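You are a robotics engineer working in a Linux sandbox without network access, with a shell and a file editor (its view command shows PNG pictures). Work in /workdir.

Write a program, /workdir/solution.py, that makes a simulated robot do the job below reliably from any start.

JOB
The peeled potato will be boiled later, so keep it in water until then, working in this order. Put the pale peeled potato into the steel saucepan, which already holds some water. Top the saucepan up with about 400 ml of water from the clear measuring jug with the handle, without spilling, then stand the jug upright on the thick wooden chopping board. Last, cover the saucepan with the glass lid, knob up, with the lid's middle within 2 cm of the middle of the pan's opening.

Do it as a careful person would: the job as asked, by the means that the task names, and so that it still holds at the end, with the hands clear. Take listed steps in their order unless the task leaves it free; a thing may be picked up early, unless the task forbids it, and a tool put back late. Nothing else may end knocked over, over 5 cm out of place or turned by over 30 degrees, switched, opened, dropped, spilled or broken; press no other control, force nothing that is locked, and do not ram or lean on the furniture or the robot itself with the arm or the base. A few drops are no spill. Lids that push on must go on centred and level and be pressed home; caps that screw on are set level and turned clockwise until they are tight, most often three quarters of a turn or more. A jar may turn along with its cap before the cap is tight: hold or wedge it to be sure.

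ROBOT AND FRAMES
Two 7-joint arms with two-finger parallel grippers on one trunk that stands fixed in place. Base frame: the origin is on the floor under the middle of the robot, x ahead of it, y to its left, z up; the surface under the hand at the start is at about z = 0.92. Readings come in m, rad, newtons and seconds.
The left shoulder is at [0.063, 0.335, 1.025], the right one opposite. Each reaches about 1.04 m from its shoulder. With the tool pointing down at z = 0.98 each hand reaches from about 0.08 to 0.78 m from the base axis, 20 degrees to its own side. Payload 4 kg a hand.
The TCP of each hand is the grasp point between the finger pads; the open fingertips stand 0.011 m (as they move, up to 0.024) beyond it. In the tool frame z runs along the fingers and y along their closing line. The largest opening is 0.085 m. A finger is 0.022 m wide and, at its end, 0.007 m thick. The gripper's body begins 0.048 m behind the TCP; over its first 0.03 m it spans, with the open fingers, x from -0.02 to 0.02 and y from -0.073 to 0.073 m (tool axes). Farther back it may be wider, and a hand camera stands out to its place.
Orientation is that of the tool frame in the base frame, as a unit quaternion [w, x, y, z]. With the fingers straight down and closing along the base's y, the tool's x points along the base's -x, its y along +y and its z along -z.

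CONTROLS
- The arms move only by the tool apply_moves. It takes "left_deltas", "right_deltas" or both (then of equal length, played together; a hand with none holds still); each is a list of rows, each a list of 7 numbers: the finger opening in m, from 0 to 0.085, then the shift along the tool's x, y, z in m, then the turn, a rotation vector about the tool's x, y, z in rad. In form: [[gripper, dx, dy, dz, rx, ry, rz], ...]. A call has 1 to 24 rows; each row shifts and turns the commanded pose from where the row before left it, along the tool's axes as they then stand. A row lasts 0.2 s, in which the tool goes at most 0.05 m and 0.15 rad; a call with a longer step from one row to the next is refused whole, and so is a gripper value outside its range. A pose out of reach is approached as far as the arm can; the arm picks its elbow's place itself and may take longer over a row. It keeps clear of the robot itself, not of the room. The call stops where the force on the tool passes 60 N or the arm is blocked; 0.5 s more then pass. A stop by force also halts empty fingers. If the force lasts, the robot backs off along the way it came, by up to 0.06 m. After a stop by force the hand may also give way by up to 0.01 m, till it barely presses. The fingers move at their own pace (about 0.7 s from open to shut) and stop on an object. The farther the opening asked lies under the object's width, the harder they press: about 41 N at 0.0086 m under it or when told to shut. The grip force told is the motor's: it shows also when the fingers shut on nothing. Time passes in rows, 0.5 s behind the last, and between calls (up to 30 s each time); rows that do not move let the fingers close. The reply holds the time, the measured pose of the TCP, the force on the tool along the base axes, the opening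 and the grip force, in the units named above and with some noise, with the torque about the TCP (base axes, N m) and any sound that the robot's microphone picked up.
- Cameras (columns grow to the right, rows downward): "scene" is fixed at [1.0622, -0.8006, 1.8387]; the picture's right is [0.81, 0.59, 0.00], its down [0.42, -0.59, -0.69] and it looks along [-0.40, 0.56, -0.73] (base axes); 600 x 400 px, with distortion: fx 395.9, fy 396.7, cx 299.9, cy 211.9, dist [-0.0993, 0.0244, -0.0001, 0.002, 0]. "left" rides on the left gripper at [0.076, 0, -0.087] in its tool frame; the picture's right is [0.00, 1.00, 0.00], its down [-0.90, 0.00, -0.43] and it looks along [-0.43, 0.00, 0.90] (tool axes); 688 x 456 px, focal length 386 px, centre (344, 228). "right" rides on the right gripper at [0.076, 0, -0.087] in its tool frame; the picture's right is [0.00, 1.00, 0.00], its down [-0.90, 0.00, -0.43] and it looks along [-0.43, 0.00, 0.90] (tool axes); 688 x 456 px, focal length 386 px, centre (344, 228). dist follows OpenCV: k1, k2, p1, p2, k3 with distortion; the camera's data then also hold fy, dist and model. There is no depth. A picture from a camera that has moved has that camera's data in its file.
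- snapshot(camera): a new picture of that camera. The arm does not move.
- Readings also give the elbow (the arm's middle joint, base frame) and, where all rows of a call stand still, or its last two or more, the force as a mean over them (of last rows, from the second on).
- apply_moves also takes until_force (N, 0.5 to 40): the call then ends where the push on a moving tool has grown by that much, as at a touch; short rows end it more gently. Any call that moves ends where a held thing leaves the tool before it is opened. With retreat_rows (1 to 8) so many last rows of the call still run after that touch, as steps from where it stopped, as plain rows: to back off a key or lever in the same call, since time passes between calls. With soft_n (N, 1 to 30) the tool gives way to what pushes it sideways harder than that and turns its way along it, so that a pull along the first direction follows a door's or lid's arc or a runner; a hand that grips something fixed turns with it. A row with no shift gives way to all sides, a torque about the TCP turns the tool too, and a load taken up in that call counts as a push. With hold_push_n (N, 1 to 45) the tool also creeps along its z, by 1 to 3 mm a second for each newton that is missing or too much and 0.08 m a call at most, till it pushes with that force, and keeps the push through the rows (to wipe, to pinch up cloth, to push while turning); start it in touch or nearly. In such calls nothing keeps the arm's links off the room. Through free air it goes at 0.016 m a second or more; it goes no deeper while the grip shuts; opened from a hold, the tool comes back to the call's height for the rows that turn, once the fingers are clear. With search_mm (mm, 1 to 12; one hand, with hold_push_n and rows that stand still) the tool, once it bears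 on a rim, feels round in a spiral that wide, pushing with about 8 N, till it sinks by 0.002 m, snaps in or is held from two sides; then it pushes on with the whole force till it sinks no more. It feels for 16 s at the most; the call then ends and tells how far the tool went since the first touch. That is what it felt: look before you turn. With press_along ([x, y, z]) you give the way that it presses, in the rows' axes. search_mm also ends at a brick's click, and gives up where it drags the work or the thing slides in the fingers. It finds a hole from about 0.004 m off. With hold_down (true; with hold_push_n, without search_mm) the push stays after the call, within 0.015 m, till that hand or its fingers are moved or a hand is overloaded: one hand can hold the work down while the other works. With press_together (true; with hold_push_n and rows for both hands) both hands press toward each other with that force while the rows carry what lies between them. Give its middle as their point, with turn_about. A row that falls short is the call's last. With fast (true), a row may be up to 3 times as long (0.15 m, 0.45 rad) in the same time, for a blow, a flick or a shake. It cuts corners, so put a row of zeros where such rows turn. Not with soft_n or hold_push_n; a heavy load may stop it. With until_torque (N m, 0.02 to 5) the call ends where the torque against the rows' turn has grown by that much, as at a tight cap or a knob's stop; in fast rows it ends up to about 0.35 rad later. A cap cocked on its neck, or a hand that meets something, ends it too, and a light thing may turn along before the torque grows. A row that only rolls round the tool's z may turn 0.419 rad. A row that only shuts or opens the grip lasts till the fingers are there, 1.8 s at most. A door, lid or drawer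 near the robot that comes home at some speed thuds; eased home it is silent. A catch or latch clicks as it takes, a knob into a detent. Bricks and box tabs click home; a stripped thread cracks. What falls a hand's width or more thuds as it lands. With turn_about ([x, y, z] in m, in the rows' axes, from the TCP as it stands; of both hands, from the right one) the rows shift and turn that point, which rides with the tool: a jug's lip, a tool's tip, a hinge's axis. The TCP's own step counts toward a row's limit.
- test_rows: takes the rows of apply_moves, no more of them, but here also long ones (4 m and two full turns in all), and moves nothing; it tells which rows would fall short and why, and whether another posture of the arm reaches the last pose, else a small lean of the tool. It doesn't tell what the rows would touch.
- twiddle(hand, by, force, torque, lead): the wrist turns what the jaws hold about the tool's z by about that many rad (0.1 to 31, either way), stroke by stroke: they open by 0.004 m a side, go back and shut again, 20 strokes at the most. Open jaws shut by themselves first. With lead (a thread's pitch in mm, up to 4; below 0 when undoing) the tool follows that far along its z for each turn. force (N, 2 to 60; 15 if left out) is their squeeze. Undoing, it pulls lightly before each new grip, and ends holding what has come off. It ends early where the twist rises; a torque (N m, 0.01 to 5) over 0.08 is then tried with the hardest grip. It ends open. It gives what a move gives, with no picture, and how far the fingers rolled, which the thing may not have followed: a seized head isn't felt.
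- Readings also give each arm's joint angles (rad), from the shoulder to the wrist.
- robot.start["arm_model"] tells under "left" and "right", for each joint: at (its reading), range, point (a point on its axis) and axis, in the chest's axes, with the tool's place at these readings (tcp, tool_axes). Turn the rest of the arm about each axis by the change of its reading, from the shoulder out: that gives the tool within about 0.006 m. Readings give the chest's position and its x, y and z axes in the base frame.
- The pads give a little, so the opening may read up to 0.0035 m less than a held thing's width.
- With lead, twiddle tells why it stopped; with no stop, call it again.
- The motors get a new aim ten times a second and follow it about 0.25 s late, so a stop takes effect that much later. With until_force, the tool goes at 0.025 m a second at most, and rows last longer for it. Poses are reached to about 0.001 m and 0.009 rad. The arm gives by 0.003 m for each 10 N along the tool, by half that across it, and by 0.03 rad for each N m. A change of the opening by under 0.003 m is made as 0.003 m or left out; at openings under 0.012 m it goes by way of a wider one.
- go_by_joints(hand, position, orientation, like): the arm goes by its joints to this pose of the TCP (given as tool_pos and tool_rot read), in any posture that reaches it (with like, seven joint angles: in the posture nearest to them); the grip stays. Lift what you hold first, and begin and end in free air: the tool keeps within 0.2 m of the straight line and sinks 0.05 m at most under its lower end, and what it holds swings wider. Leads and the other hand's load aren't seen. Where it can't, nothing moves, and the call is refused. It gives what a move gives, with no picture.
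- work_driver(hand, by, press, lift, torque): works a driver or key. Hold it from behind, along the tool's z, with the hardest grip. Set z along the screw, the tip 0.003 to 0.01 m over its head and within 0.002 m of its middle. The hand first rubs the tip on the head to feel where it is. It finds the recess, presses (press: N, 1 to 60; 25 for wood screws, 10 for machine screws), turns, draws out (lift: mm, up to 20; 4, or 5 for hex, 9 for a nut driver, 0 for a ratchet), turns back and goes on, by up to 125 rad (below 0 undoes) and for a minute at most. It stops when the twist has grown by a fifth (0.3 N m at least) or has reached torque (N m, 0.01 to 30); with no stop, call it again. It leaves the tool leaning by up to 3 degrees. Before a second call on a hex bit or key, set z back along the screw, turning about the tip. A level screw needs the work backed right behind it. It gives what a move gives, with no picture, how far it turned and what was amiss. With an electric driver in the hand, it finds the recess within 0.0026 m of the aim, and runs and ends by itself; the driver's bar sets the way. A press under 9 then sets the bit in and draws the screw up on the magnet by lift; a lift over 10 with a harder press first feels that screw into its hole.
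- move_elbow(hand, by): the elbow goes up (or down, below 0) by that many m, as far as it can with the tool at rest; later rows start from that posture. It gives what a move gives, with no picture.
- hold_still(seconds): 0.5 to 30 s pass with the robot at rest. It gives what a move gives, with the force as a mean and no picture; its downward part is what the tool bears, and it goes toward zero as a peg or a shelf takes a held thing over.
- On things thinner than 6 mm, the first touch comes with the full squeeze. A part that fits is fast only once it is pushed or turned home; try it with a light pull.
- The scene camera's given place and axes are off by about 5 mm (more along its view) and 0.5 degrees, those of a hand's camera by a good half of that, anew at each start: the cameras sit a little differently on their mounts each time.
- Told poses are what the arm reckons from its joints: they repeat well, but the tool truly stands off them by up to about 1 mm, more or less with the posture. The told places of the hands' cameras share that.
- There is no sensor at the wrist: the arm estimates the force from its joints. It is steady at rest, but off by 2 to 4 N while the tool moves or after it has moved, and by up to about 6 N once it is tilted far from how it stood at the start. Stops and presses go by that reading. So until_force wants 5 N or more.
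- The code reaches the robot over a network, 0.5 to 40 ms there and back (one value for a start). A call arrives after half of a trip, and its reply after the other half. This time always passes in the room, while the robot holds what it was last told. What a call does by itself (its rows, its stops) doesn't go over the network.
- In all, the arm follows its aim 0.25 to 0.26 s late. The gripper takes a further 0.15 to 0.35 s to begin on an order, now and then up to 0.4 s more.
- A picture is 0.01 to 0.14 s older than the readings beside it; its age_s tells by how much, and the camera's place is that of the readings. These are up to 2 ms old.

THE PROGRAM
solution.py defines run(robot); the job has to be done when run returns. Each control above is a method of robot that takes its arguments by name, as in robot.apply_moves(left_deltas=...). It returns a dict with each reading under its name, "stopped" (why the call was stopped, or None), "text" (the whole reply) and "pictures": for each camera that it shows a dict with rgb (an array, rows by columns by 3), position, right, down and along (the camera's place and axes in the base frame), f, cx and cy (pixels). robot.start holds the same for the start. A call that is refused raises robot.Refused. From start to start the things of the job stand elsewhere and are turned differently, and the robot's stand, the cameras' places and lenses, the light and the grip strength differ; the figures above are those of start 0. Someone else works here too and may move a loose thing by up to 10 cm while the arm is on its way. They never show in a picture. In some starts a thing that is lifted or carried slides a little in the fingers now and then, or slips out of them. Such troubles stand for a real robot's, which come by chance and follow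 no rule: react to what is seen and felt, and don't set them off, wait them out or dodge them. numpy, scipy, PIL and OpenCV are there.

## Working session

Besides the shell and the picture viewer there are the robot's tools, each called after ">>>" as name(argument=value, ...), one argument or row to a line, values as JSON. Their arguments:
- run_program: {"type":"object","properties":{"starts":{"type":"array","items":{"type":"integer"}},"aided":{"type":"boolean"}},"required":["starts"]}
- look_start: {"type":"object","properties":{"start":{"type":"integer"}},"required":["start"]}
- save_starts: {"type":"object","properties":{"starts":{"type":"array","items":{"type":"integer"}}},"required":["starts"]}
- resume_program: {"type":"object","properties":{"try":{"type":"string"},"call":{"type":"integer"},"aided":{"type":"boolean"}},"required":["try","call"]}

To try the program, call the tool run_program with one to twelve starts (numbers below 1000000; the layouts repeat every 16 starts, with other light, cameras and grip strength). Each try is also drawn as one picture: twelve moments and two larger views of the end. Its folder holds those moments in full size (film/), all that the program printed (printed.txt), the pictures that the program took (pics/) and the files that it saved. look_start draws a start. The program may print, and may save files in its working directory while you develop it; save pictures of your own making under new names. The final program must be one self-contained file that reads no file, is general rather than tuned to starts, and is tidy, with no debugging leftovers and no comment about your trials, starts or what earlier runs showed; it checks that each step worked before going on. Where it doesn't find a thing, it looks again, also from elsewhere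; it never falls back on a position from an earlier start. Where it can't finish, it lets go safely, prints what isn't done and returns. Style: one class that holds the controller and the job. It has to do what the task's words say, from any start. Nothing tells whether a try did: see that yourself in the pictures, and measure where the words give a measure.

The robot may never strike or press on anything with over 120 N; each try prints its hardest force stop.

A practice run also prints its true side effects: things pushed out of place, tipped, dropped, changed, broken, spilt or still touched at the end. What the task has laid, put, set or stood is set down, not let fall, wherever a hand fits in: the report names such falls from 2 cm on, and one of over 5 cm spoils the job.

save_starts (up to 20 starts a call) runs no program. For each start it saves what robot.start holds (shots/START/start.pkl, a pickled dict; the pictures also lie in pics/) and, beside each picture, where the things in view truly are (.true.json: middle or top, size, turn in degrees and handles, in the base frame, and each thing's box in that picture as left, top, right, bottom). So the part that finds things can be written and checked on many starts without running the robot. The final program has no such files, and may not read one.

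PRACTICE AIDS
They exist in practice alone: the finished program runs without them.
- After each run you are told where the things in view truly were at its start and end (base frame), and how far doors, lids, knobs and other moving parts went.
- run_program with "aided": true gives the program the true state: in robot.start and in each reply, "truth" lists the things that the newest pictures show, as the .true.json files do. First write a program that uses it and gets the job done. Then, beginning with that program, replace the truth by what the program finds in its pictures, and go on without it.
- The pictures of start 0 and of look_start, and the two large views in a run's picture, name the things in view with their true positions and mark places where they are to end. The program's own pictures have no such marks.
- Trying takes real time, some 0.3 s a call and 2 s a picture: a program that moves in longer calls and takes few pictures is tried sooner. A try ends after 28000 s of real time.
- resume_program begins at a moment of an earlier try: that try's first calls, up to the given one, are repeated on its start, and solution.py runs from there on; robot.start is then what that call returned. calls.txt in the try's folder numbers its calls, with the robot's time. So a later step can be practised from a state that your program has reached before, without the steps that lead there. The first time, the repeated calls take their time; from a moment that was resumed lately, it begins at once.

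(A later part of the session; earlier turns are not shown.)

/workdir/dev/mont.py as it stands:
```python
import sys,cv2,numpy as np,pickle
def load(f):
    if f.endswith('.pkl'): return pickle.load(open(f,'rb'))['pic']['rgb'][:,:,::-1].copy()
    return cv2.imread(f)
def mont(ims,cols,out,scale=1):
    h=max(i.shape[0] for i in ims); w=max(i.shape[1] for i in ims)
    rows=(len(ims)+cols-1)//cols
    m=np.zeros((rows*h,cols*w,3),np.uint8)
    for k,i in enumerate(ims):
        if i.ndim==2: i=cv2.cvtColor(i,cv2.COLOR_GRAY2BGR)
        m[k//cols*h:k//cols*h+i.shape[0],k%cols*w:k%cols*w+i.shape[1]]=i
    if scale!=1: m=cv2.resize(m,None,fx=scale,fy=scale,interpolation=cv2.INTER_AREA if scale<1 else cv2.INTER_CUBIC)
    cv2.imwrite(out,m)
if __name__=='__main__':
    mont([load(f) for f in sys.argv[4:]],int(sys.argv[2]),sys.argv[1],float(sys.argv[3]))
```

>>> run_program(
  starts=[0,1,2,3,4,7,8,11],
  aided=true,
)

```text
start 0: the program ran to its end; ended at 122 s after 89 calls; force stops 0; side effects: none; picture: runs/006_start0/film.png
truly, at the start (base frame, m): peeled potato middle [0.74, 0.019, 0.982], turned -71.0 degrees; saucepan middle [0.437, -0.02, 0.969], turned 180.0 degrees; measuring jug middle [0.429, -0.452, 0.992], turned -21.0 degrees; chopping board middle [0.859, -0.128, 0.94], turned -90.0 degrees; saucepan lid middle [0.405, 0.335, 0.949], turned 148.0 degrees
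truly, at the end (base frame, m): saucepan middle [0.437, -0.02, 0.969], turned 180.0 degrees; measuring jug middle [0.704, -0.276, 1.032], turned -146.0 degrees; chopping board middle [0.859, -0.128, 0.94], turned -90.0 degrees; saucepan lid middle [0.521, -0.021, 1.035], turned 109.0 degrees
04 38.1 F [0.7, -6.9, -1.5] q [0.9, 0.7, 0.0, 1.1, 1.0, 1.9, 1.9]
jug_back [0.569, -0.165, 1.107] -76.0 tilt 4 tcp [0.5463, -0.204, 1.1605] w 0.004 37.9 F [-0.3, -1.6, -4.5] q [0.1, 0.5, -0.2, 0.9, 0.0, 1.7, 2.5]
jug_board [0.704, -0.276, 1.087] -144.0 tilt 4 tcp [0.6593, -0.2702, 1.1396] w 0.004 37.4 F [-0.3, -3.2, -4.6] q [0.1, 0.8, 0.0, 0.4, -0.0, 1.9, 1.5]
stopped stopped in row 5 (right hand): the force on the tool changed by as much as was asked; the commanded pose now lies on the row's line, as far along as the tool got
short right 0.0169 0.007 [0.112, 0.695, 0.023, 0.723, -0.002, 1.651, 1.478]
jug_set [0.704, -0.277, 1.033] -146.0 tilt 2 tcp [0.6602, -0.2701, 1.0869] w 0.0032 35.9 F [0.7, -0.9, -2.0] q [0.1, 0.7, 0.0, 0.7, -0.0, 1.7, 1.5]
jug_done [0.704, -0.276, 1.032] -146.0 tilt 0 tcp [0.6655, -0.2753, 1.2655] w 0.0853 0.0 F [1.6, -4.5, -1.0] q [0.2, 0.4, 0.2, 0.8, -0.1, 1.4, 0.1]
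lid_top [0.405, 0.335, 0.949] 148.0 tilt 0 tcp [0.3732, 0.3357, 1.1687] w 0.0853 0.0 F [0.6, 0.4, -0.7] q [0.1, -0.3, 0.1, 1.8, 0.0, 1.2, -0.0]
lid_hover00 [0.405, 0.335, 0.949] 148.0 tilt 0 tcp [0.3796, 0.3345, 1.0879] w 0.0853 0.1 F [-1.0, 0.9, 0.4] q [0.1, -0.1, 0.1, 1.9, 0.0, 1.2, 0.0]
lid_hover01 [0.405, 0.335, 0.949] 148.0 tilt 0 tcp [0.3885, 0.3347, 1.0478] w 0.0853 0.1 F [0.8, 0.2, -0.4] q [0.1, -0.1, 0.1, 2.0, 0.0, 1.1, 0.0]
lid_hover02 [0.405, 0.335, 0.949] 148.0 tilt 0 tcp [0.3954, 0.3353, 1.0147] w 0.0853 0.1 F [0.8, -0.8, -1.9] q [0.1, -0.0, 0.1, 2.0, -0.0, 0.9, 0.0]
lid_hover03 [0.405, 0.335, 0.949] 148.0 tilt 0 tcp [0.4019, 0.3344, 0.9793] w 0.0853 0.0 F [-0.8, -0.3, -0.2] q [0.1, 0.0, 0.1, 2.1, -0.0, 0.8, 0.0]
lid_lift [0.405, 0.336, 1.08] 147.0 tilt 0 tcp [0.4022, 0.3355, 1.1102] w 0.0407 40.8 F [1.5, -0.3, -2.9] q [0.1, -0.1, 0.1, 1.8, 0.0, 1.3, 0.0]
lid_over [0.522, -0.021, 1.082] 109.0 tilt 0 tcp [0.5194, -0.0188, 1.1128] w 0.0407 41.1 F [0.4, 0.9, -3.9] q [0.5, 0.5, -0.2, 1.0, 0.1, 1.4, -0.1]
stopped stopped in row 12 (left hand): the force on the tool changed by as much as was asked; the commanded pose now lies on the row's line, as far along as the tool got
short left 0.0089 0.005 [0.52, 0.501, -0.229, 1.168, 0.126, 1.272, -0.072]
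lid_set [0.52, -0.02, 1.035] 109.0 tilt 0 tcp [0.5179, -0.0188, 1.0659] w 0.0407 40.0 F [-0.7, 0.0, -3.6] q [0.5, 0.5, -0.2, 1.2, 0.1, 1.3, -0.1]
lid_done [0.521, -0.021, 1.035] 109.0 tilt 0 tcp [0.4961, -0.0004, 1.2355] w 0.0853 0.1 F [-0.6, -0.7, 0.0] q [0.5, 0.3, -0.2, 1.0, 0.1, 1.4, -0.0]
[ 0.52  -0.02   1.017]
END

start 1: the program ran to its end; ended at 123 s after 90 calls; force stops 0; side effects: none; picture: runs/006_start1/film.png
truly, at the start (base frame, m): peeled potato middle [0.69, 0.069, 0.982], turned -71.0 degrees; saucepan middle [0.387, 0.03, 0.969], turned 180.0 degrees; measuring jug middle [0.413, -0.283, 0.992], turned -39.0 degrees; chopping board middle [0.809, -0.078, 0.94], turned -90.0 degrees; saucepan lid middle [0.343, 0.293, 0.949], turned -46.0 degrees
truly, at the end (base frame, m): saucepan middle [0.387, 0.03, 0.969], turned 180.0 degrees; measuring jug middle [0.654, -0.23, 1.032], turned -140.0 degrees; chopping board middle [0.809, -0.078, 0.94], turned -90.0 degrees; saucepan lid middle [0.47, 0.03, 1.035], turned -74.0 degrees; potato middle [0.725, -0.416, 0.992], turned -134.0 degrees; potato middle [0.747, -0.506, 1.003], turned 2.0 degrees
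5, 1.1507] w 0.0047 41.7 F [-3.3, 0.1, -5.2] q [1.2, 0.7, 0.2, 1.1, 0.9, 2.0, 2.0]
jug_back [0.521, -0.116, 1.111] -72.0 tilt 1 tcp [0.4958, -0.1541, 1.1614] w 0.0047 41.6 F [-0.2, 1.6, -4.5] q [0.4, 0.4, 0.1, 1.1, -0.1, 1.7, 2.4]
jug_board [0.654, -0.229, 1.089] -140.0 tilt 1 tcp [0.6093, -0.2194, 1.1397] w 0.0047 41.8 F [-0.9, 1.4, -4.4] q [0.3, 0.6, 0.3, 0.7, -0.2, 1.8, 1.5]
stopped stopped in row 7 (right hand): the force on the tool changed by as much as was asked; the commanded pose now lies on the row's line, as far along as the tool got
short right 0.0121 0.004 [0.356, 0.564, 0.314, 0.988, -0.161, 1.538, 1.477]
jug_set [0.654, -0.23, 1.033] -140.0 tilt 0 tcp [0.6094, -0.2204, 1.0821] w 0.0047 41.7 F [0.2, 0.5, -3.6] q [0.4, 0.6, 0.3, 1.0, -0.2, 1.5, 1.5]
jug_done [0.654, -0.23, 1.032] -140.0 tilt 0 tcp [0.6366, -0.2269, 1.27] w 0.0853 0.1 F [-0.3, 0.5, -0.7] q [0.4, 0.4, 0.6, 0.7, -0.3, 1.6, 0.2]
lid_top [0.343, 0.293, 0.949] -46.0 tilt 0 tcp [0.3118, 0.2982, 1.1682] w 0.0853 0.0 F [0.5, -1.4, -0.5] q [0.2, -0.5, 0.1, 1.9, 0.0, 1.3, -0.0]
lid_hover00 [0.343, 0.293, 0.949] -46.0 tilt 0 tcp [0.3177, 0.2971, 1.0884] w 0.0853 0.0 F [-0.5, -1.9, -0.5] q [0.2, -0.3, 0.1, 2.0, 0.0, 1.2, -0.0]
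lid_hover01 [0.343, 0.293, 0.949] -46.0 tilt 0 tcp [0.3265, 0.2953, 1.048] w 0.0853 0.1 F [2.1, -0.1, -0.6] q [0.2, -0.2, 0.1, 2.1, 0.0, 1.1, 0.0]
lid_hover02 [0.343, 0.293, 0.949] -46.0 tilt 0 tcp [0.333, 0.2944, 1.0145] w 0.0853 0.0 F [0.4, -0.4, -1.0] q [0.2, -0.2, 0.1, 2.2, 0.0, 1.0, 0.0]
lid_hover03 [0.343, 0.293, 0.949] -46.0 tilt 0 tcp [0.3406, 0.2933, 0.9795] w 0.0853 0.1 F [0.3, -1.1, -1.0] q [0.2, -0.1, 0.1, 2.2, 0.0, 0.8, 0.0]
lid_lift [0.342, 0.292, 1.08] -46.0 tilt 0 tcp [0.3402, 0.2928, 1.111] w 0.0407 43.2 F [1.3, -0.8, -4.3] q [0.2, -0.2, 0.1, 1.9, 0.0, 1.3, 0.0]
lid_over [0.472, 0.031, 1.08] -74.0 tilt 0 tcp [0.4696, 0.0318, 1.1102] w 0.0407 43.8 F [0.2, 0.4, -3.6] q [0.5, 0.3, -0.2, 1.3, 0.1, 1.3, -0.1]
stopped stopped in row 11 (left hand): the force on the tool changed by as much as was asked; the commanded pose now lies on the row's line, as far along as the tool got
short left 0.009 0.005 [0.48, 0.33, -0.213, 1.424, 0.084, 1.189, -0.052]
lid_set [0.47, 0.031, 1.036] -74.0 tilt 0 tcp [0.4679, 0.0317, 1.066] w 0.0407 43.9 F [-0.4, -1.3, -2.0] q [0.5, 0.3, -0.2, 1.4, 0.1, 1.2, -0.1]
lid_done [0.47, 0.03, 1.035] -74.0 tilt 0 tcp [0.4454, 0.0489, 1.2361] w 0.0853 0.0 F [0.4, -1.1, -1.4] q [0.4, 0.1, -0.2, 1.2, 0.0, 1.4, -0.0]
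[0.47  0.03  1.017]
END

start 2: the program ran to its end; ended at 117 s after 88 calls; force stops 0; side effects: none; picture: runs/006_start2/film.png
truly, at the start (base frame, m): peeled potato middle [0.69, 0.069, 0.982], turned -71.0 degrees; saucepan middle [0.387, 0.03, 0.969], turned 180.0 degrees; measuring jug middle [0.419, -0.319, 0.992], turned 64.0 degrees; chopping board middle [0.809, -0.078, 0.94], turned -90.0 degrees; saucepan lid middle [0.327, 0.25, 0.949], turned -7.0 degrees
truly, at the end (base frame, m): saucepan middle [0.387, 0.03, 0.969], turned 180.0 degrees; measuring jug middle [0.655, -0.229, 1.032], turned -138.0 degrees; chopping board middle [0.809, -0.078, 0.94], turned -90.0 degrees; saucepan lid middle [0.469, 0.029, 1.035], turned -27.0 degrees; potato middle [0.725, -0.416, 0.992], turned -134.0 degrees; potato middle [0.747, -0.506, 1.003], turned 2.0 degrees; potato middle [0.711, -0.489, 0.954], turned -85.0 degrees
truly, parts that move: cloth drawer slides from 0 (shut) to 350 (open) mm: 0 at the start, 0 to 0 on the way, 0 at the end
3, 1.151] w 0.0051 32.4 F [0.3, -0.4, -2.0] q [1.1, 0.7, 0.2, 1.1, 0.9, 2.0, 2.0]
jug_back [0.522, -0.117, 1.111] -70.0 tilt 1 tcp [0.496, -0.1547, 1.1621] w 0.0051 32.0 F [1.3, -2.3, -3.1] q [0.4, 0.4, 0.1, 1.1, -0.1, 1.7, 2.4]
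jug_board [0.655, -0.229, 1.088] -138.0 tilt 1 tcp [0.6096, -0.22, 1.1385] w 0.0048 32.0 F [-0.8, -0.7, -3.0] q [0.3, 0.6, 0.3, 0.8, -0.2, 1.8, 1.5]
stopped stopped in row 6 (right hand): the force on the tool changed by as much as was asked; the commanded pose now lies on the row's line, as far along as the tool got
short right 0.0128 0.007 [0.358, 0.562, 0.318, 0.99, -0.161, 1.536, 1.473]
jug_set [0.655, -0.23, 1.033] -138.0 tilt 0 tcp [0.6095, -0.2198, 1.0828] w 0.0048 32.0 F [0.2, 0.1, -1.9] q [0.4, 0.6, 0.3, 1.0, -0.2, 1.5, 1.5]
jug_done [0.655, -0.229, 1.032] -138.0 tilt 0 tcp [0.6368, -0.2255, 1.2701] w 0.0853 0.0 F [0.9, -1.3, -1.2] q [0.4, 0.4, 0.6, 0.7, -0.3, 1.6, 0.2]
lid_top [0.327, 0.25, 0.949] -7.0 tilt 0 tcp [0.2975, 0.2607, 1.1685] w 0.0853 0.1 F [-0.8, -0.1, -1.6] q [0.2, -0.5, 0.0, 1.9, -0.0, 1.3, 0.1]
lid_hover00 [0.327, 0.25, 0.949] -7.0 tilt 0 tcp [0.3028, 0.2577, 1.0874] w 0.0853 0.1 F [-0.7, 1.2, -0.9] q [0.2, -0.3, -0.0, 2.0, -0.0, 1.2, 0.1]
lid_hover01 [0.327, 0.25, 0.949] -7.0 tilt 0 tcp [0.3104, 0.2553, 1.0486] w 0.0853 0.1 F [-0.1, 0.4, -1.0] q [0.2, -0.3, -0.0, 2.1, -0.0, 1.1, 0.1]
lid_hover02 [0.327, 0.25, 0.949] -7.0 tilt 0 tcp [0.318, 0.253, 1.0144] w 0.0853 0.1 F [0.3, 0.8, 0.9] q [0.2, -0.2, -0.0, 2.2, -0.0, 1.0, 0.1]
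lid_hover03 [0.327, 0.25, 0.949] -7.0 tilt 0 tcp [0.3236, 0.251, 0.9796] w 0.0853 0.0 F [1.2, 0.2, -1.6] q [0.2, -0.1, -0.0, 2.2, -0.0, 0.8, 0.1]
lid_lift [0.327, 0.249, 1.079] -7.0 tilt 1 tcp [0.3241, 0.2503, 1.1095] w 0.0405 33.3 F [-0.9, -0.1, -3.8] q [0.2, -0.2, -0.0, 1.9, -0.0, 1.3, 0.0]
lid_over [0.47, 0.029, 1.078] -27.0 tilt 1 tcp [0.4679, 0.0313, 1.1122] w 0.0405 33.6 F [0.1, 0.7, -3.5] q [0.5, 0.3, -0.2, 1.3, 0.1, 1.3, -0.0]
stopped stopped in row 12 (left hand): the force on the tool changed by as much as was asked; the commanded pose now lies on the row's line, as far along as the tool got
short left 0.0123 0.011 [0.452, 0.332, -0.243, 1.414, 0.082, 1.197, -0.056]
lid_set [0.469, 0.029, 1.035] -27.0 tilt 0 tcp [0.4681, 0.0317, 1.0693] w 0.0405 33.9 F [-0.7, 0.4, -4.0] q [0.5, 0.3, -0.2, 1.4, 0.1, 1.2, -0.1]
lid_done [0.469, 0.029, 1.035] -27.0 tilt 0 tcp [0.445, 0.0489, 1.2349] w 0.0853 0.0 F [0.2, 1.1, -0.7] q [0.4, 0.1, -0.2, 1.2, 0.0, 1.4, -0.0]
[0.47  0.03  1.017]
END

start 3: the program ran to its end; ended at 118 s after 89 calls; force stops 0; side effects: measuring jug was let fall 4 cm into its place; picture: runs/006_start3/film.png
truly, at the start (base frame, m): peeled potato middle [0.69, 0.019, 0.982], turned -71.0 degrees; saucepan middle [0.371, 0.171, 0.969], turned 84.0 degrees; measuring jug middle [0.368, -0.288, 0.992], turned 26.0 degrees; chopping board middle [0.809, -0.128, 0.94], turned -90.0 degrees; saucepan lid middle [0.354, 0.469, 0.949], turned -93.0 degrees
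truly, at the end (base frame, m): peeled potato middle [0.357, 0.092, 0.948], turned -72.0 degrees; saucepan middle [0.371, 0.171, 0.969], turned 84.0 degrees; measuring jug middle [0.478, -0.324, 0.992], turned 26.0 degrees; chopping board middle [0.809, -0.128, 0.94], turned -90.0 degrees; saucepan lid middle [0.362, 0.089, 1.036], turned -158.0 degrees; potato middle [0.725, -0.466, 0.992], turned -134.0 degrees
0.3] q [-0.0, 0.1, -0.1, 1.4, -0.0, 1.7, -1.9]
jug_over [0.478, -0.324, 0.992] 26.0 tilt 0 tcp [0.3881, -0.0958, 1.1626] w 0.0 18.2 F [1.0, -2.8, -0.3] q [0.1, 0.2, -0.7, 1.3, 0.1, 1.6, 2.0]
jug_70 [0.478, -0.324, 0.992] 26.0 tilt 0 tcp [0.3628, -0.0243, 1.1508] w 0.0 18.9 F [1.4, 0.2, -2.1] q [1.5, 0.8, 0.6, 1.0, 0.6, 2.1, 2.0]
jug_back [0.478, -0.324, 0.992] 26.0 tilt 0 tcp [0.3884, -0.0962, 1.162] w 0.0 18.3 F [1.1, -1.4, -0.8] q [1.0, 0.2, 0.5, 1.3, -0.1, 1.6, 2.3]
jug_board [0.478, -0.324, 0.992] 26.0 tilt 0 tcp [0.609, -0.27, 1.1403] w 0.0 18.7 F [-0.4, -1.3, -0.9] q [0.4, 0.6, 0.8, 0.8, -0.5, 1.8, 1.7]
jug_set [0.478, -0.324, 0.992] 26.0 tilt 0 tcp [0.6097, -0.27, 1.0697] w 0.0 19.1 F [-0.4, -1.3, -0.2] q [0.5, 0.6, 0.8, 1.1, -0.5, 1.6, 1.8]
jug_done [0.478, -0.324, 0.992] 26.0 tilt 0 tcp [0.6356, -0.2731, 1.269] w 0.0851 0.1 F [2.3, -2.6, -0.5] q [0.6, 0.5, 1.1, 0.8, -0.6, 1.7, 0.3]
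lid_top [0.354, 0.469, 0.949] -93.0 tilt 0 tcp [0.3261, 0.4558, 1.1688] w 0.0851 0.0 F [2.1, -0.5, 0.4] q [0.3, -0.4, 0.4, 1.8, 0.3, 1.3, -0.4]
lid_hover00 [0.354, 0.469, 0.949] -93.0 tilt 0 tcp [0.3312, 0.459, 1.0873] w 0.0851 0.0 F [0.9, -0.3, 0.9] q [0.4, -0.3, 0.6, 1.9, 0.2, 1.2, -0.3]
lid_hover01 [0.354, 0.469, 0.949] -93.0 tilt 0 tcp [0.3378, 0.4618, 1.0485] w 0.0851 0.0 F [1.2, 0.2, 2.2] q [0.4, -0.2, 0.7, 2.0, 0.2, 1.1, -0.2]
lid_hover02 [0.354, 0.469, 0.949] -93.0 tilt 0 tcp [0.3455, 0.4646, 1.0147] w 0.0851 0.0 F [0.1, 0.4, 1.8] q [0.4, -0.2, 0.7, 2.1, 0.2, 1.0, -0.2]
lid_hover03 [0.354, 0.469, 0.949] -93.0 tilt 0 tcp [0.3521, 0.4686, 0.9801] w 0.0851 0.0 F [1.4, -0.1, 1.4] q [0.4, -0.1, 0.8, 2.2, 0.1, 0.8, -0.1]
lid_lift [0.353, 0.469, 1.079] -93.0 tilt 0 tcp [0.3515, 0.4677, 1.1095] w 0.0405 23.3 F [1.3, 0.8, -3.5] q [0.4, -0.2, 0.7, 1.8, 0.2, 1.3, -0.2]
lid_over [0.361, 0.088, 1.079] -158.0 tilt 0 tcp [0.3588, 0.0896, 1.1121] w 0.0405 23.2 F [0.4, 0.4, -2.2] q [0.8, 0.0, 0.2, 1.7, -0.0, 1.3, 0.0]
stopped stopped in row 12 (left hand): the force on the tool changed by as much as was asked; the commanded pose now lies on the row's line, as far along as the tool got
short left 0.0122 0.006 [0.836, 0.028, 0.173, 1.78, -0.01, 1.122, 0.035]
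lid_set [0.362, 0.089, 1.036] -158.0 tilt 0 tcp [0.3604, 0.09, 1.0692] w 0.0405 23.0 F [0.0, 0.2, -0.4] q [0.8, 0.0, 0.2, 1.8, -0.0, 1.1, 0.0]
lid_done [0.362, 0.089, 1.036] -158.0 tilt 0 tcp [0.3378, 0.1093, 1.2368] w 0.0851 0.1 F [0.6, 0.0, -2.1] q [0.8, -0.2, 0.1, 1.5, 0.0, 1.4, -0.0]
[0.36232414 0.08845468 1.017     ]
END

start 4: the program ran to its end; ended at 116 s after 88 calls; force stops 0; side effects: none; picture: runs/006_start4/film.png
truly, at the start (base frame, m): peeled potato middle [0.69, 0.069, 0.982], turned -71.0 degrees; saucepan middle [0.326, 0.002, 0.969], turned -86.0 degrees; measuring jug middle [0.327, -0.388, 0.992], turned 102.0 degrees; chopping board middle [0.809, -0.078, 0.94], turned -90.0 degrees; saucepan lid middle [0.372, 0.386, 0.949], turned -64.0 degrees
truly, at the end (base frame, m): saucepan middle [0.326, 0.002, 0.969], turned -86.0 degrees; measuring jug middle [0.656, -0.222, 1.032], turned -136.0 degrees; chopping board middle [0.809, -0.078, 0.94], turned -90.0 degrees; saucepan lid middle [0.321, 0.085, 1.035], turned -119.0 degrees; potato middle [0.725, -0.416, 0.992], turned -134.0 degrees; potato middle [0.747, -0.506, 1.003], turned 2.0 degrees
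0.6, -2.6, -4.7] q [1.4, 0.6, 0.0, 1.3, 0.9, 1.9, 1.8]
jug_back [0.417, -0.034, 1.102] -49.0 tilt 4 tcp [0.4084, -0.0791, 1.1613] w 0.0053 26.6 F [1.0, -0.2, -3.7] q [0.6, 0.3, 0.0, 1.2, -0.1, 1.7, 2.5]
jug_board [0.655, -0.226, 1.078] -137.0 tilt 5 tcp [0.609, -0.2204, 1.1369] w 0.0053 26.3 F [-0.7, 0.4, -4.2] q [0.4, 0.6, 0.4, 0.8, -0.2, 1.8, 1.5]
stopped stopped in row 4 (right hand): the force on the tool changed by as much as was asked; the commanded pose now lies on the row's line, as far along as the tool got
short right 0.0231 0.01 [0.407, 0.567, 0.421, 0.965, -0.213, 1.571, 1.508]
jug_set [0.655, -0.226, 1.035] -137.0 tilt 4 tcp [0.6083, -0.2196, 1.0931] w 0.0053 26.2 F [0.1, -1.1, -1.4] q [0.4, 0.6, 0.4, 1.0, -0.2, 1.6, 1.5]
jug_done [0.656, -0.222, 1.032] -136.0 tilt 0 tcp [0.6369, -0.2253, 1.2686] w 0.0847 0.1 F [-1.4, -1.0, -1.0] q [0.5, 0.4, 0.7, 0.7, -0.4, 1.6, 0.2]
lid_top [0.372, 0.386, 0.949] -64.0 tilt 0 tcp [0.3411, 0.3821, 1.1686] w 0.0852 0.0 F [-0.2, 0.0, -1.1] q [1.1, -0.6, 0.5, 1.9, 0.6, 1.5, -0.7]
lid_hover00 [0.372, 0.386, 0.949] -64.0 tilt 0 tcp [0.3463, 0.3805, 1.0875] w 0.0852 0.1 F [0.2, 0.4, 0.6] q [1.2, -0.5, 0.9, 1.9, 0.5, 1.4, -0.6]
lid_hover01 [0.372, 0.386, 0.949] -64.0 tilt 0 tcp [0.3554, 0.3833, 1.0488] w 0.0852 0.0 F [-0.2, 1.0, 0.8] q [1.3, -0.5, 1.0, 2.0, 0.5, 1.2, -0.6]
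lid_hover02 [0.372, 0.386, 0.949] -64.0 tilt 0 tcp [0.3628, 0.3854, 1.0145] w 0.0852 0.2 F [-0.1, 0.8, 0.3] q [1.3, -0.4, 1.1, 2.1, 0.5, 1.1, -0.6]
lid_hover03 [0.372, 0.386, 0.949] -64.0 tilt 0 tcp [0.3702, 0.3858, 0.9803] w 0.0852 0.0 F [0.4, 0.2, 0.4] q [1.4, -0.4, 1.2, 2.2, 0.6, 1.0, -0.6]
lid_lift [0.371, 0.386, 1.079] -64.0 tilt 1 tcp [0.3692, 0.3858, 1.1101] w 0.0408 27.8 F [-0.1, -0.1, -4.2] q [1.3, -0.4, 0.9, 1.8, 0.5, 1.4, -0.6]
lid_over [0.32, 0.085, 1.078] -119.0 tilt 2 tcp [0.3186, 0.0865, 1.1117] w 0.0408 28.0 F [0.2, 1.2, -5.0] q [1.7, -0.1, 0.9, 1.7, 0.1, 1.3, -0.1]
stopped stopped in row 10 (left hand): the force on the tool changed by as much as was asked; the commanded pose now lies on the row's line, as far along as the tool got
short left 0.0135 0.004 [1.705, -0.091, 0.888, 1.859, 0.091, 1.131, -0.068]
lid_set [0.321, 0.085, 1.037] -119.0 tilt 1 tcp [0.3197, 0.0861, 1.0704] w 0.0408 27.9 F [0.7, 1.0, -3.8] q [1.7, -0.1, 0.9, 1.9, 0.1, 1.1, -0.1]
lid_done [0.321, 0.085, 1.035] -119.0 tilt 0 tcp [0.2979, 0.1065, 1.2364] w 0.0852 0.0 F [0.5, 0.1, -1.1] q [1.7, -0.4, 0.5, 1.6, 0.3, 1.5, -0.3]
[0.32021021 0.08479782 1.017     ]
END

start 7: the program ran to its end; ended at 122 s after 89 calls; force stops 0; side effects: none; picture: runs/006_start7/film.png
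truly, at the start (base frame, m): peeled potato middle [0.64, 0.069, 0.982], turned -71.0 degrees; saucepan middle [0.327, 0.091, 0.969], turned 122.0 degrees; measuring jug middle [0.362, -0.348, 0.992], turned -11.0 degrees; chopping board middle [0.759, -0.078, 0.94], turned -90.0 degrees; saucepan lid middle [0.327, 0.531, 0.949], turned 102.0 degrees
truly, at the end (base frame, m): saucepan middle [0.327, 0.091, 0.969], turned 122.0 degrees; measuring jug middle [0.604, -0.228, 1.032], turned -146.0 degrees; chopping board middle [0.759, -0.078, 0.94], turned -90.0 degrees; saucepan lid middle [0.372, 0.021, 1.035], turned 19.0 degrees; potato middle [0.675, -0.416, 0.992], turned -134.0 degrees; potato middle [0.697, -0.506, 1.003], turned 2.0 degrees; potato middle [0.661, -0.489, 0.954], turned -85.0 degrees; potato middle [0.748, -0.405, 1.008], turned 5.0 degrees; large glass bowl middle [0.708, -0.484, 0.979], turned -90.0 degrees; potato middle [0.728, -0.573, 1.022], turned 5.0 degrees; potato middle [0.702, -0.556, 0.976], turned 8.0 degrees
_back [0.418, -0.123, 1.097] -76.0 tilt 5 tcp [0.3969, -0.1637, 1.1619] w 0.0035 18.9 F [-0.3, 1.6, -3.8] q [0.7, 0.1, 0.4, 1.4, -0.1, 1.6, 2.4]
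jug_board [0.604, -0.227, 1.07] -146.0 tilt 1 tcp [0.5597, -0.2201, 1.1401] w 0.0032 17.5 F [-0.5, 0.9, -2.5] q [0.6, 0.5, 0.6, 1.0, -0.3, 1.7, 1.5]
short right 0.0074 0.015 [0.6, 0.454, 0.651, 1.164, -0.272, 1.522, 1.566]
stopped stopped in row 2 (right hand): the force on the tool changed by as much as was asked; the commanded pose now lies on the row's line, as far along as the tool got
short right 0.0327 0.003 [0.59, 0.461, 0.646, 1.15, -0.272, 1.539, 1.562]
jug_set [0.604, -0.228, 1.033] -146.0 tilt 0 tcp [0.5589, -0.2197, 1.1027] w 0.0027 17.9 F [0.6, 1.0, -0.6] q [0.6, 0.5, 0.6, 1.2, -0.3, 1.5, 1.6]
jug_done [0.604, -0.228, 1.032] -146.0 tilt 0 tcp [0.5864, -0.2263, 1.27] w 0.0853 0.0 F [1.3, 1.7, -0.6] q [0.7, 0.3, 0.9, 0.9, -0.4, 1.6, 0.2]
lid_top [0.327, 0.531, 0.949] 102.0 tilt 0 tcp [0.3013, 0.5123, 1.1682] w 0.0853 0.1 F [-0.5, 2.4, -0.3] q [0.2, -0.4, 0.4, 1.8, 0.4, 1.3, -0.4]
lid_hover00 [0.327, 0.531, 0.949] 102.0 tilt 0 tcp [0.3069, 0.5163, 1.0882] w 0.0853 0.1 F [-2.5, 1.0, 1.0] q [0.3, -0.2, 0.7, 1.9, 0.2, 1.2, -0.3]
lid_hover01 [0.327, 0.531, 0.949] 102.0 tilt 0 tcp [0.3136, 0.5207, 1.0484] w 0.0853 0.0 F [-1.5, -0.3, 1.9] q [0.3, -0.2, 0.8, 2.0, 0.2, 1.1, -0.2]
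lid_hover02 [0.327, 0.531, 0.949] 102.0 tilt 0 tcp [0.3193, 0.525, 1.0143] w 0.0853 0.0 F [-1.9, 0.3, 1.1] q [0.3, -0.1, 0.9, 2.1, 0.2, 0.9, -0.2]
lid_hover03 [0.327, 0.531, 0.949] 102.0 tilt 0 tcp [0.3251, 0.5302, 0.9794] w 0.0853 0.1 F [-1.8, 0.5, 0.6] q [0.3, -0.0, 0.9, 2.1, 0.0, 0.8, -0.0]
lid_lift [0.327, 0.53, 1.079] 102.0 tilt 0 tcp [0.3254, 0.5286, 1.1097] w 0.0405 21.6 F [-1.2, 0.5, -2.0] q [0.3, -0.2, 0.8, 1.8, 0.2, 1.3, -0.2]
lid_over [0.371, 0.02, 1.076] 19.0 tilt 1 tcp [0.3691, 0.0221, 1.1116] w 0.0408 21.5 F [-1.2, 2.0, -0.5] q [0.8, 0.1, 0.1, 1.5, -0.0, 1.3, 0.0]
stopped stopped in row 11 (left hand): the force on the tool changed by as much as was asked; the commanded pose now lies on the row's line, as far along as the tool got
short left 0.0138 0.004 [0.831, 0.154, 0.063, 1.634, -0.016, 1.143, 0.033]
lid_set [0.371, 0.021, 1.035] 19.0 tilt 0 tcp [0.37, 0.022, 1.0708] w 0.0408 21.8 F [-3.2, 0.2, -1.3] q [0.8, 0.2, 0.1, 1.6, -0.0, 1.1, 0.0]
lid_done [0.372, 0.021, 1.035] 19.0 tilt 0 tcp [0.3491, 0.0428, 1.2365] w 0.0848 0.0 F [-1.6, 1.4, 0.3] q [0.8, -0.1, 0.0, 1.4, -0.0, 1.4, 0.0]
[0.3709833  0.02061201 1.017     ]
END

start 8: the program ran to its end; ended at 115 s after 88 calls; force stops 0; side effects: none; picture: runs/006_start8/film.png
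truly, at the start (base frame, m): peeled potato middle [0.69, 0.019, 0.982], turned -71.0 degrees; saucepan middle [0.35, 0.025, 0.969], turned 97.0 degrees; measuring jug middle [0.439, -0.432, 0.992], turned 140.0 degrees; chopping board middle [0.809, -0.128, 0.94], turned -90.0 degrees; saucepan lid middle [0.368, 0.499, 0.949], turned 160.0 degrees
truly, at the end (base frame, m): saucepan middle [0.35, 0.025, 0.969], turned 97.0 degrees; measuring jug middle [0.654, -0.28, 1.032], turned -137.0 degrees; chopping board middle [0.809, -0.128, 0.94], turned -90.0 degrees; saucepan lid middle [0.361, -0.057, 1.035], turned 79.0 degrees; potato middle [0.725, -0.466, 0.992], turned -134.0 degrees
.1, -1.5, -3.5] q [1.1, 0.4, -0.1, 1.6, 0.8, 2.0, 1.6]
jug_back [0.413, -0.205, 1.114] -69.0 tilt 0 tcp [0.386, -0.2423, 1.1619] w 0.0052 34.1 F [0.0, -0.5, -4.1] q [0.4, 0.0, 0.2, 1.5, -0.1, 1.6, 2.5]
jug_board [0.654, -0.279, 1.089] -136.0 tilt 1 tcp [0.6093, -0.2689, 1.1374] w 0.0052 34.1 F [0.3, -0.8, -2.1] q [0.3, 0.6, 0.5, 0.8, -0.3, 1.7, 1.6]
stopped stopped in row 7 (right hand): the force on the tool changed by as much as was asked; the commanded pose now lies on the row's line, as far along as the tool got
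short right 0.0099 0.005 [0.34, 0.552, 0.45, 1.038, -0.232, 1.524, 1.614]
jug_set [0.654, -0.28, 1.033] -137.0 tilt 0 tcp [0.6088, -0.2697, 1.0799] w 0.0052 34.4 F [1.7, -0.7, -1.0] q [0.3, 0.6, 0.4, 1.0, -0.2, 1.5, 1.6]
jug_done [0.654, -0.28, 1.032] -137.0 tilt 0 tcp [0.636, -0.2746, 1.2692] w 0.0847 0.0 F [0.3, -0.3, -2.0] q [0.4, 0.4, 0.7, 0.7, -0.4, 1.6, 0.2]
lid_top [0.368, 0.499, 0.949] 160.0 tilt 0 tcp [0.3405, 0.4838, 1.1691] w 0.0853 0.1 F [0.9, -3.3, -2.4] q [0.2, -0.4, 0.4, 1.8, 0.3, 1.2, -0.3]
lid_hover00 [0.368, 0.499, 0.949] 160.0 tilt 0 tcp [0.3457, 0.4866, 1.0868] w 0.0853 0.1 F [0.7, -1.7, 0.5] q [0.3, -0.2, 0.6, 1.9, 0.1, 1.2, -0.1]
lid_hover01 [0.368, 0.499, 0.949] 160.0 tilt 0 tcp [0.3532, 0.4923, 1.0487] w 0.0853 0.1 F [-0.3, -2.3, -1.0] q [0.2, -0.1, 0.7, 2.0, 0.1, 1.1, -0.1]
lid_hover02 [0.368, 0.499, 0.949] 160.0 tilt 0 tcp [0.3591, 0.4942, 1.0149] w 0.0853 0.1 F [0.6, -2.1, -1.6] q [0.2, -0.1, 0.7, 2.0, 0.0, 0.9, -0.0]
lid_hover03 [0.368, 0.499, 0.949] 160.0 tilt 0 tcp [0.3653, 0.4985, 0.9797] w 0.0853 0.0 F [-0.1, -2.2, -0.3] q [0.2, 0.0, 0.7, 2.1, -0.0, 0.8, 0.1]
lid_lift [0.368, 0.498, 1.079] 160.0 tilt 0 tcp [0.3663, 0.4962, 1.11] w 0.0409 36.2 F [1.1, -1.6, -4.1] q [0.2, -0.1, 0.7, 1.8, 0.1, 1.3, -0.1]
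lid_over [0.36, -0.057, 1.079] 78.0 tilt 0 tcp [0.3577, -0.0549, 1.1101] w 0.0409 35.6 F [0.2, -2.1, -3.6] q [0.9, 0.3, -0.0, 1.4, 0.0, 1.3, 0.0]
stopped stopped in row 11 (left hand): the force on the tool changed by as much as was asked; the commanded pose now lies on the row's line, as far along as the tool got
short left 0.0093 0.005 [0.894, 0.278, -0.023, 1.485, 0.009, 1.168, 0.002]
lid_set [0.361, -0.058, 1.035] 79.0 tilt 0 tcp [0.3585, -0.056, 1.0663] w 0.0409 35.5 F [1.2, -1.0, -4.0] q [0.9, 0.3, -0.0, 1.5, 0.0, 1.2, 0.0]
lid_done [0.361, -0.057, 1.035] 79.0 tilt 0 tcp [0.3418, -0.0317, 1.2362] w 0.0853 0.0 F [0.0, -1.4, -2.4] q [0.9, 0.0, -0.0, 1.3, -0.0, 1.4, 0.0]
[ 0.36011516 -0.05738133  1.017     ]
END

start 11: the program ran to its end; ended at 113 s after 88 calls; force stops 0; side effects: none; picture: runs/006_start11/film.png
truly, at the start (base frame, m): peeled potato middle [0.64, 0.019, 0.982], turned -71.0 degrees; saucepan middle [0.337, -0.02, 0.969], turned 180.0 degrees; measuring jug middle [0.325, -0.266, 0.992], turned 124.0 degrees; chopping board middle [0.759, -0.128, 0.94], turned -90.0 degrees; saucepan lid middle [0.356, 0.22, 0.949], turned -75.0 degrees
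truly, at the end (base frame, m): saucepan middle [0.337, -0.02, 0.969], turned 180.0 degrees; measuring jug middle [0.606, -0.276, 1.032], turned -139.0 degrees; chopping board middle [0.759, -0.128, 0.94], turned -90.0 degrees; saucepan lid middle [0.42, -0.02, 1.035], turned -97.0 degrees; potato middle [0.675, -0.466, 0.992], turned -134.0 degrees; potato middle [0.697, -0.556, 1.003], turned 2.0 degrees; potato middle [0.661, -0.539, 0.954], turned -85.0 degrees; potato middle [0.748, -0.455, 1.008], turned 5.0 degrees; large glass bowl middle [0.708, -0.534, 0.979], turned -90.0 degrees
 1.1506] w 0.0048 23.9 F [2.1, -0.2, -0.3] q [1.1, 0.6, 0.1, 1.4, 0.9, 2.0, 1.8]
jug_back [0.471, -0.166, 1.105] -71.0 tilt 3 tcp [0.4463, -0.2045, 1.1625] w 0.0048 24.0 F [4.1, 0.8, -3.5] q [0.4, 0.2, 0.1, 1.3, -0.1, 1.6, 2.5]
jug_board [0.604, -0.277, 1.08] -139.0 tilt 4 tcp [0.5589, -0.2694, 1.138] w 0.0048 24.2 F [2.3, 1.6, -5.0] q [0.3, 0.4, 0.4, 1.0, -0.2, 1.6, 1.6]
stopped stopped in row 4 (right hand): the force on the tool changed by as much as was asked; the commanded pose now lies on the row's line, as far along as the tool got
short right 0.021 0.007 [0.363, 0.415, 0.389, 1.211, -0.148, 1.471, 1.573]
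jug_set [0.606, -0.279, 1.034] -139.0 tilt 3 tcp [0.5596, -0.2698, 1.091] w 0.0048 24.5 F [1.6, 1.3, -1.6] q [0.4, 0.4, 0.4, 1.2, -0.1, 1.5, 1.6]
jug_done [0.606, -0.276, 1.032] -139.0 tilt 0 tcp [0.5863, -0.2739, 1.2687] w 0.0852 0.0 F [4.4, 4.2, 0.1] q [0.5, 0.3, 0.7, 1.0, -0.3, 1.5, 0.2]
lid_top [0.356, 0.22, 0.949] -75.0 tilt 0 tcp [0.3276, 0.2313, 1.1693] w 0.0848 0.1 F [-1.0, -0.2, 1.2] q [0.4, -0.4, 0.1, 1.9, 0.0, 1.2, -0.0]
lid_hover00 [0.356, 0.22, 0.949] -75.0 tilt 0 tcp [0.3321, 0.2296, 1.0868] w 0.0848 0.0 F [-1.7, -1.3, -1.1] q [0.4, -0.2, 0.1, 1.9, 0.0, 1.2, 0.0]
lid_hover01 [0.356, 0.22, 0.949] -75.0 tilt 0 tcp [0.3402, 0.2261, 1.0487] w 0.0848 0.0 F [-2.1, 0.4, 0.4] q [0.4, -0.2, 0.1, 2.0, 0.0, 1.1, 0.0]
lid_hover02 [0.356, 0.22, 0.949] -75.0 tilt 0 tcp [0.347, 0.2236, 1.0141] w 0.0848 0.0 F [-1.4, -1.4, -1.4] q [0.4, -0.1, 0.1, 2.1, 0.0, 0.9, 0.0]
lid_hover03 [0.356, 0.22, 0.949] -75.0 tilt 0 tcp [0.3543, 0.2213, 0.9796] w 0.0848 0.1 F [-2.1, -0.6, 1.1] q [0.4, -0.0, 0.1, 2.2, 0.0, 0.8, 0.0]
lid_lift [0.354, 0.219, 1.075] -74.0 tilt 2 tcp [0.3523, 0.221, 1.1101] w 0.0408 25.5 F [0.0, 0.9, -2.4] q [0.4, -0.2, 0.1, 1.8, 0.0, 1.3, 0.0]
lid_over [0.419, -0.021, 1.075] -96.0 tilt 5 tcp [0.42, -0.0184, 1.1115] w 0.0408 25.2 F [-0.8, -2.0, -1.8] q [0.7, 0.3, -0.1, 1.3, 0.0, 1.3, -0.0]
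stopped stopped in row 10 (left hand): the force on the tool changed by as much as was asked; the commanded pose now lies on the row's line, as far along as the tool got
short left 0.0196 0.008 [0.695, 0.307, -0.105, 1.415, 0.044, 1.216, -0.021]
lid_set [0.418, -0.02, 1.041] -97.0 tilt 3 tcp [0.4183, -0.0177, 1.0766] w 0.0408 25.3 F [-2.2, -1.1, -1.9] q [0.7, 0.3, -0.1, 1.4, 0.0, 1.2, -0.0]
lid_done [0.42, -0.02, 1.035] -97.0 tilt 0 tcp [0.3981, 0.0021, 1.2359] w 0.0848 0.1 F [-0.7, 0.3, 0.7] q [0.7, 0.1, -0.1, 1.3, 0.0, 1.4, 0.0]
[ 0.42  -0.02   1.017]
END
```

```bash
cd /workdir; grep -H MOVED runs/006*/printed.txt; for s in 0 3 4 7 11; do echo == $s; grep -E '^(pot_lift|pot_over|pot_in|jug_shut|jug_lift|jug_over|jug_70|jug_back|\(|short right)' runs/006_start$s/printed.txt | sed 's/ q \[.*//; s/ F \[.*//' | cut -c1-130; done; grep -E 'jug_hover' runs/006_start3/printed.txt | cut -c1-150
```

```text
== 0
pot_lift [0.724, 0.03, 1.08] -70.0 tilt 22 tcp [0.7211, 0.0286, 1.0887] w 0.0536 39.8
pot_over [0.52, -0.019, 1.089] -71.0 tilt 14 tcp [0.52, -0.0207, 1.0984] w 0.0536 39.9
pot_in [0.52, -0.018, 0.952] -71.0 tilt 14 tcp [0.5204, -0.0204, 0.9615] w 0.0536 39.8
(-1, -1)
jug_shut [0.428, -0.452, 0.992] -21.0 tilt 0 tcp [0.4398, -0.4972, 1.0401] w 0.005 39.0
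jug_lift [0.428, -0.455, 1.098] -24.0 tilt 1 tcp [0.4398, -0.4982, 1.1503] w 0.0047 39.0
jug_over [0.57, -0.164, 1.112] -73.0 tilt 1 tcp [0.5453, -0.2026, 1.1628] w 0.0047 38.3
jug_70 [0.566, -0.159, 1.106] -84.0 tilt 67 tcp [0.5192, -0.1339, 1.1515] w 0.004 38.1
jug_back [0.569, -0.165, 1.107] -76.0 tilt 4 tcp [0.5463, -0.204, 1.1605] w 0.004 37.9
short right 0.0169 0.007 [0.112, 0.695, 0.023, 0.723, -0.002, 1.651, 1.478]
== 3
pot_lift [0.678, 0.028, 1.08] -71.0 tilt 25 tcp [0.6767, 0.027, 1.0883] w 0.0532 22.8
pot_over [0.361, 0.089, 1.09] -72.0 tilt 18 tcp [0.3618, 0.0871, 1.0983] w 0.0532 22.6
pot_in [0.362, 0.09, 0.95] -72.0 tilt 15 tcp [0.3627, 0.0878, 0.9617] w 0.0536 22.8
(-1, -1)
jug_shut [0.368, -0.289, 0.992] 28.0 tilt 0 tcp [0.4082, -0.3108, 1.0399] w 0.0051 21.4
jug_lift [0.478, -0.324, 0.992] 26.0 tilt 0 tcp [0.408, -0.3106, 1.1517] w 0.0 18.0
jug_over [0.478, -0.324, 0.992] 26.0 tilt 0 tcp [0.3881, -0.0958, 1.1626] w 0.0 18.2
jug_70 [0.478, -0.324, 0.992] 26.0 tilt 0 tcp [0.3628, -0.0243, 1.1508] w 0.0 18.9
jug_back [0.478, -0.324, 0.992] 26.0 tilt 0 tcp [0.3884, -0.0962, 1.162] w 0.0 18.3
== 4
pot_lift [0.682, 0.072, 1.081] -72.0 tilt 25 tcp [0.6803, 0.0727, 1.0868] w 0.0535 27.5
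pot_over [0.321, 0.082, 1.085] -71.0 tilt 15 tcp [0.32, 0.0857, 1.0984] w 0.0535 27.6
pot_in [0.322, 0.08, 0.949] -71.0 tilt 15 tcp [0.3204, 0.0837, 0.9627] w 0.0535 27.6
(-1, -1)
jug_shut [0.327, -0.388, 0.992] 104.0 tilt 0 tcp [0.3584, -0.3545, 1.0396] w 0.0053 26.2
jug_lift [0.329, -0.389, 1.095] 104.0 tilt 1 tcp [0.3598, -0.3547, 1.1506] w 0.0053 26.9
jug_over [0.418, -0.034, 1.103] -48.0 tilt 1 tcp [0.4068, -0.0786, 1.1589] w 0.0053 26.3
jug_70 [0.415, -0.032, 1.103] -47.0 tilt 66 tcp [0.3582, -0.0214, 1.1515] w 0.0053 26.6
jug_back [0.417, -0.034, 1.102] -49.0 tilt 4 tcp [0.4084, -0.0791, 1.1613] w 0.0053 26.6
short right 0.0231 0.01 [0.407, 0.567, 0.421, 0.965, -0.213, 1.571, 1.508]
== 7
pot_lift [0.635, 0.071, 1.083] -71.0 tilt 25 tcp [0.6354, 0.0716, 1.0867] w 0.0532 21.9
pot_over [0.37, 0.019, 1.092] -71.0 tilt 22 tcp [0.3703, 0.0194, 1.096] w 0.0532 21.2
pot_in [0.371, 0.021, 0.95] -71.0 tilt 22 tcp [0.3712, 0.0211, 0.9529] w 0.0532 21.9
(-1, -1)
jug_shut [0.362, -0.348, 0.993] -9.0 tilt 0 tcp [0.3805, -0.3906, 1.0407] w 0.0053 20.4
jug_lift [0.362, -0.349, 1.101] -9.0 tilt 1 tcp [0.3803, -0.3909, 1.15] w 0.0053 21.0
jug_over [0.421, -0.125, 1.101] -74.0 tilt 1 tcp [0.3968, -0.1638, 1.1639] w 0.0045 19.6
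jug_70 [0.42, -0.129, 1.1] -85.0 tilt 67 tcp [0.3709, -0.093, 1.1508] w 0.0035 18.9
jug_back [0.418, -0.123, 1.097] -76.0 tilt 5 tcp [0.3969, -0.1637, 1.1619] w 0.0035 18.9
short right 0.0074 0.015 [0.6, 0.454, 0.651, 1.164, -0.272, 1.522, 1.566]
short right 0.0327 0.003 [0.59, 0.461, 0.646, 1.15, -0.272, 1.539, 1.562]
== 11
pot_lift [0.636, 0.02, 1.081] -71.0 tilt 26 tcp [0.6361, 0.0212, 1.0857] w 0.0532 25.6
pot_over [0.419, -0.022, 1.091] -70.0 tilt 23 tcp [0.4192, -0.0214, 1.0966] w 0.0532 25.5
pot_in [0.42, -0.021, 0.949] -71.0 tilt 26 tcp [0.4212, -0.0201, 0.9543] w 0.0528 24.2
(-1, -1)
jug_shut [0.325, -0.266, 0.992] 125.0 tilt 0 tcp [0.3417, -0.222, 1.0398] w 0.0052 24.8
jug_lift [0.327, -0.267, 1.096] 125.0 tilt 1 tcp [0.3422, -0.2231, 1.1505] w 0.0052 24.3
jug_over [0.472, -0.168, 1.107] -70.0 tilt 1 tcp [0.4461, -0.2049, 1.1615] w 0.0052 24.9
jug_70 [0.469, -0.162, 1.104] -72.0 tilt 68 tcp [0.4199, -0.1331, 1.1506] w 0.0048 23.9
jug_back [0.471, -0.166, 1.105] -71.0 tilt 3 tcp [0.4463, -0.2045, 1.1625] w 0.0048 24.0
short right 0.021 0.007 [0.363, 0.415, 0.389, 1.211, -0.148, 1.471, 1.573]
jug_hover00 [0.368, -0.288, 0.992] 26.0 tilt 0 tcp [0.4174, -0.3126, 1.1704] w 0.0851 0.0 F [0.7, -1.0, 0.2] q [-0.0, 0.2, -0.1, 1.3, -0.0, 1.8, -1.9]
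jug_hover01 [0.368, -0.288, 0.992] 26.0 tilt 0 tcp [0.414, -0.3134, 1.1292] w 0.0851 0.1 F [0.4, -1.2, 0.6] q [-0.0, 0.1, -0.1, 1.4, -0.0, 1.6, -1.9]
jug_hover02 [0.368, -0.288, 0.992] 26.0 tilt 0 tcp [0.4127, -0.3118, 1.1] w 0.0851 0.1 F [0.0, -2.1, -0.1] q [-0.0, 0.1, -0.1, 1.5, -0.0, 1.5, -1.9]
jug_hover03 [0.368, -0.288, 0.992] 26.0 tilt 0 tcp [0.4085, -0.3113, 1.0399] w 0.0348 0.0 F [0.6, -2.7, 0.6] q [-0.0, 0.2, -0.1, 1.7, -0.0, 1.3, -1.9]
```

```bash
cd /workdir/runs/006_start3; sed -n 38,48p calls.txt; python3 ../../dev/mont.py /tmp/m.png 3 0.7 jug_hover03.pkl jug_shut.pkl jug_lift.pkl ../006_start7/jug_lift.pkl ../006_start7/jug_70.pkl ../006_start7/jug_back.pkl; grep -l "" film/* | tr '\n' ' '
```

```text
38 45.4 s snapshot
39 46.9 s apply_moves
40 49.8 s apply_moves
41 49.8 s snapshot
42 51.2 s apply_moves
43 51.2 s snapshot
44 52.8 s apply_moves
45 52.8 s snapshot
46 58.1 s apply_moves
47 63.4 s apply_moves
48 65.5 s apply_moves
film/00_0s.png film/01_5s.png film/02_20s.png film/03_32s.png film/04_44s.png film/05_58s.png film/06_63s.png film/07_78s.png film/08_86s.png film/09_97s.png film/10_110s.png film/11_118s.png 
```

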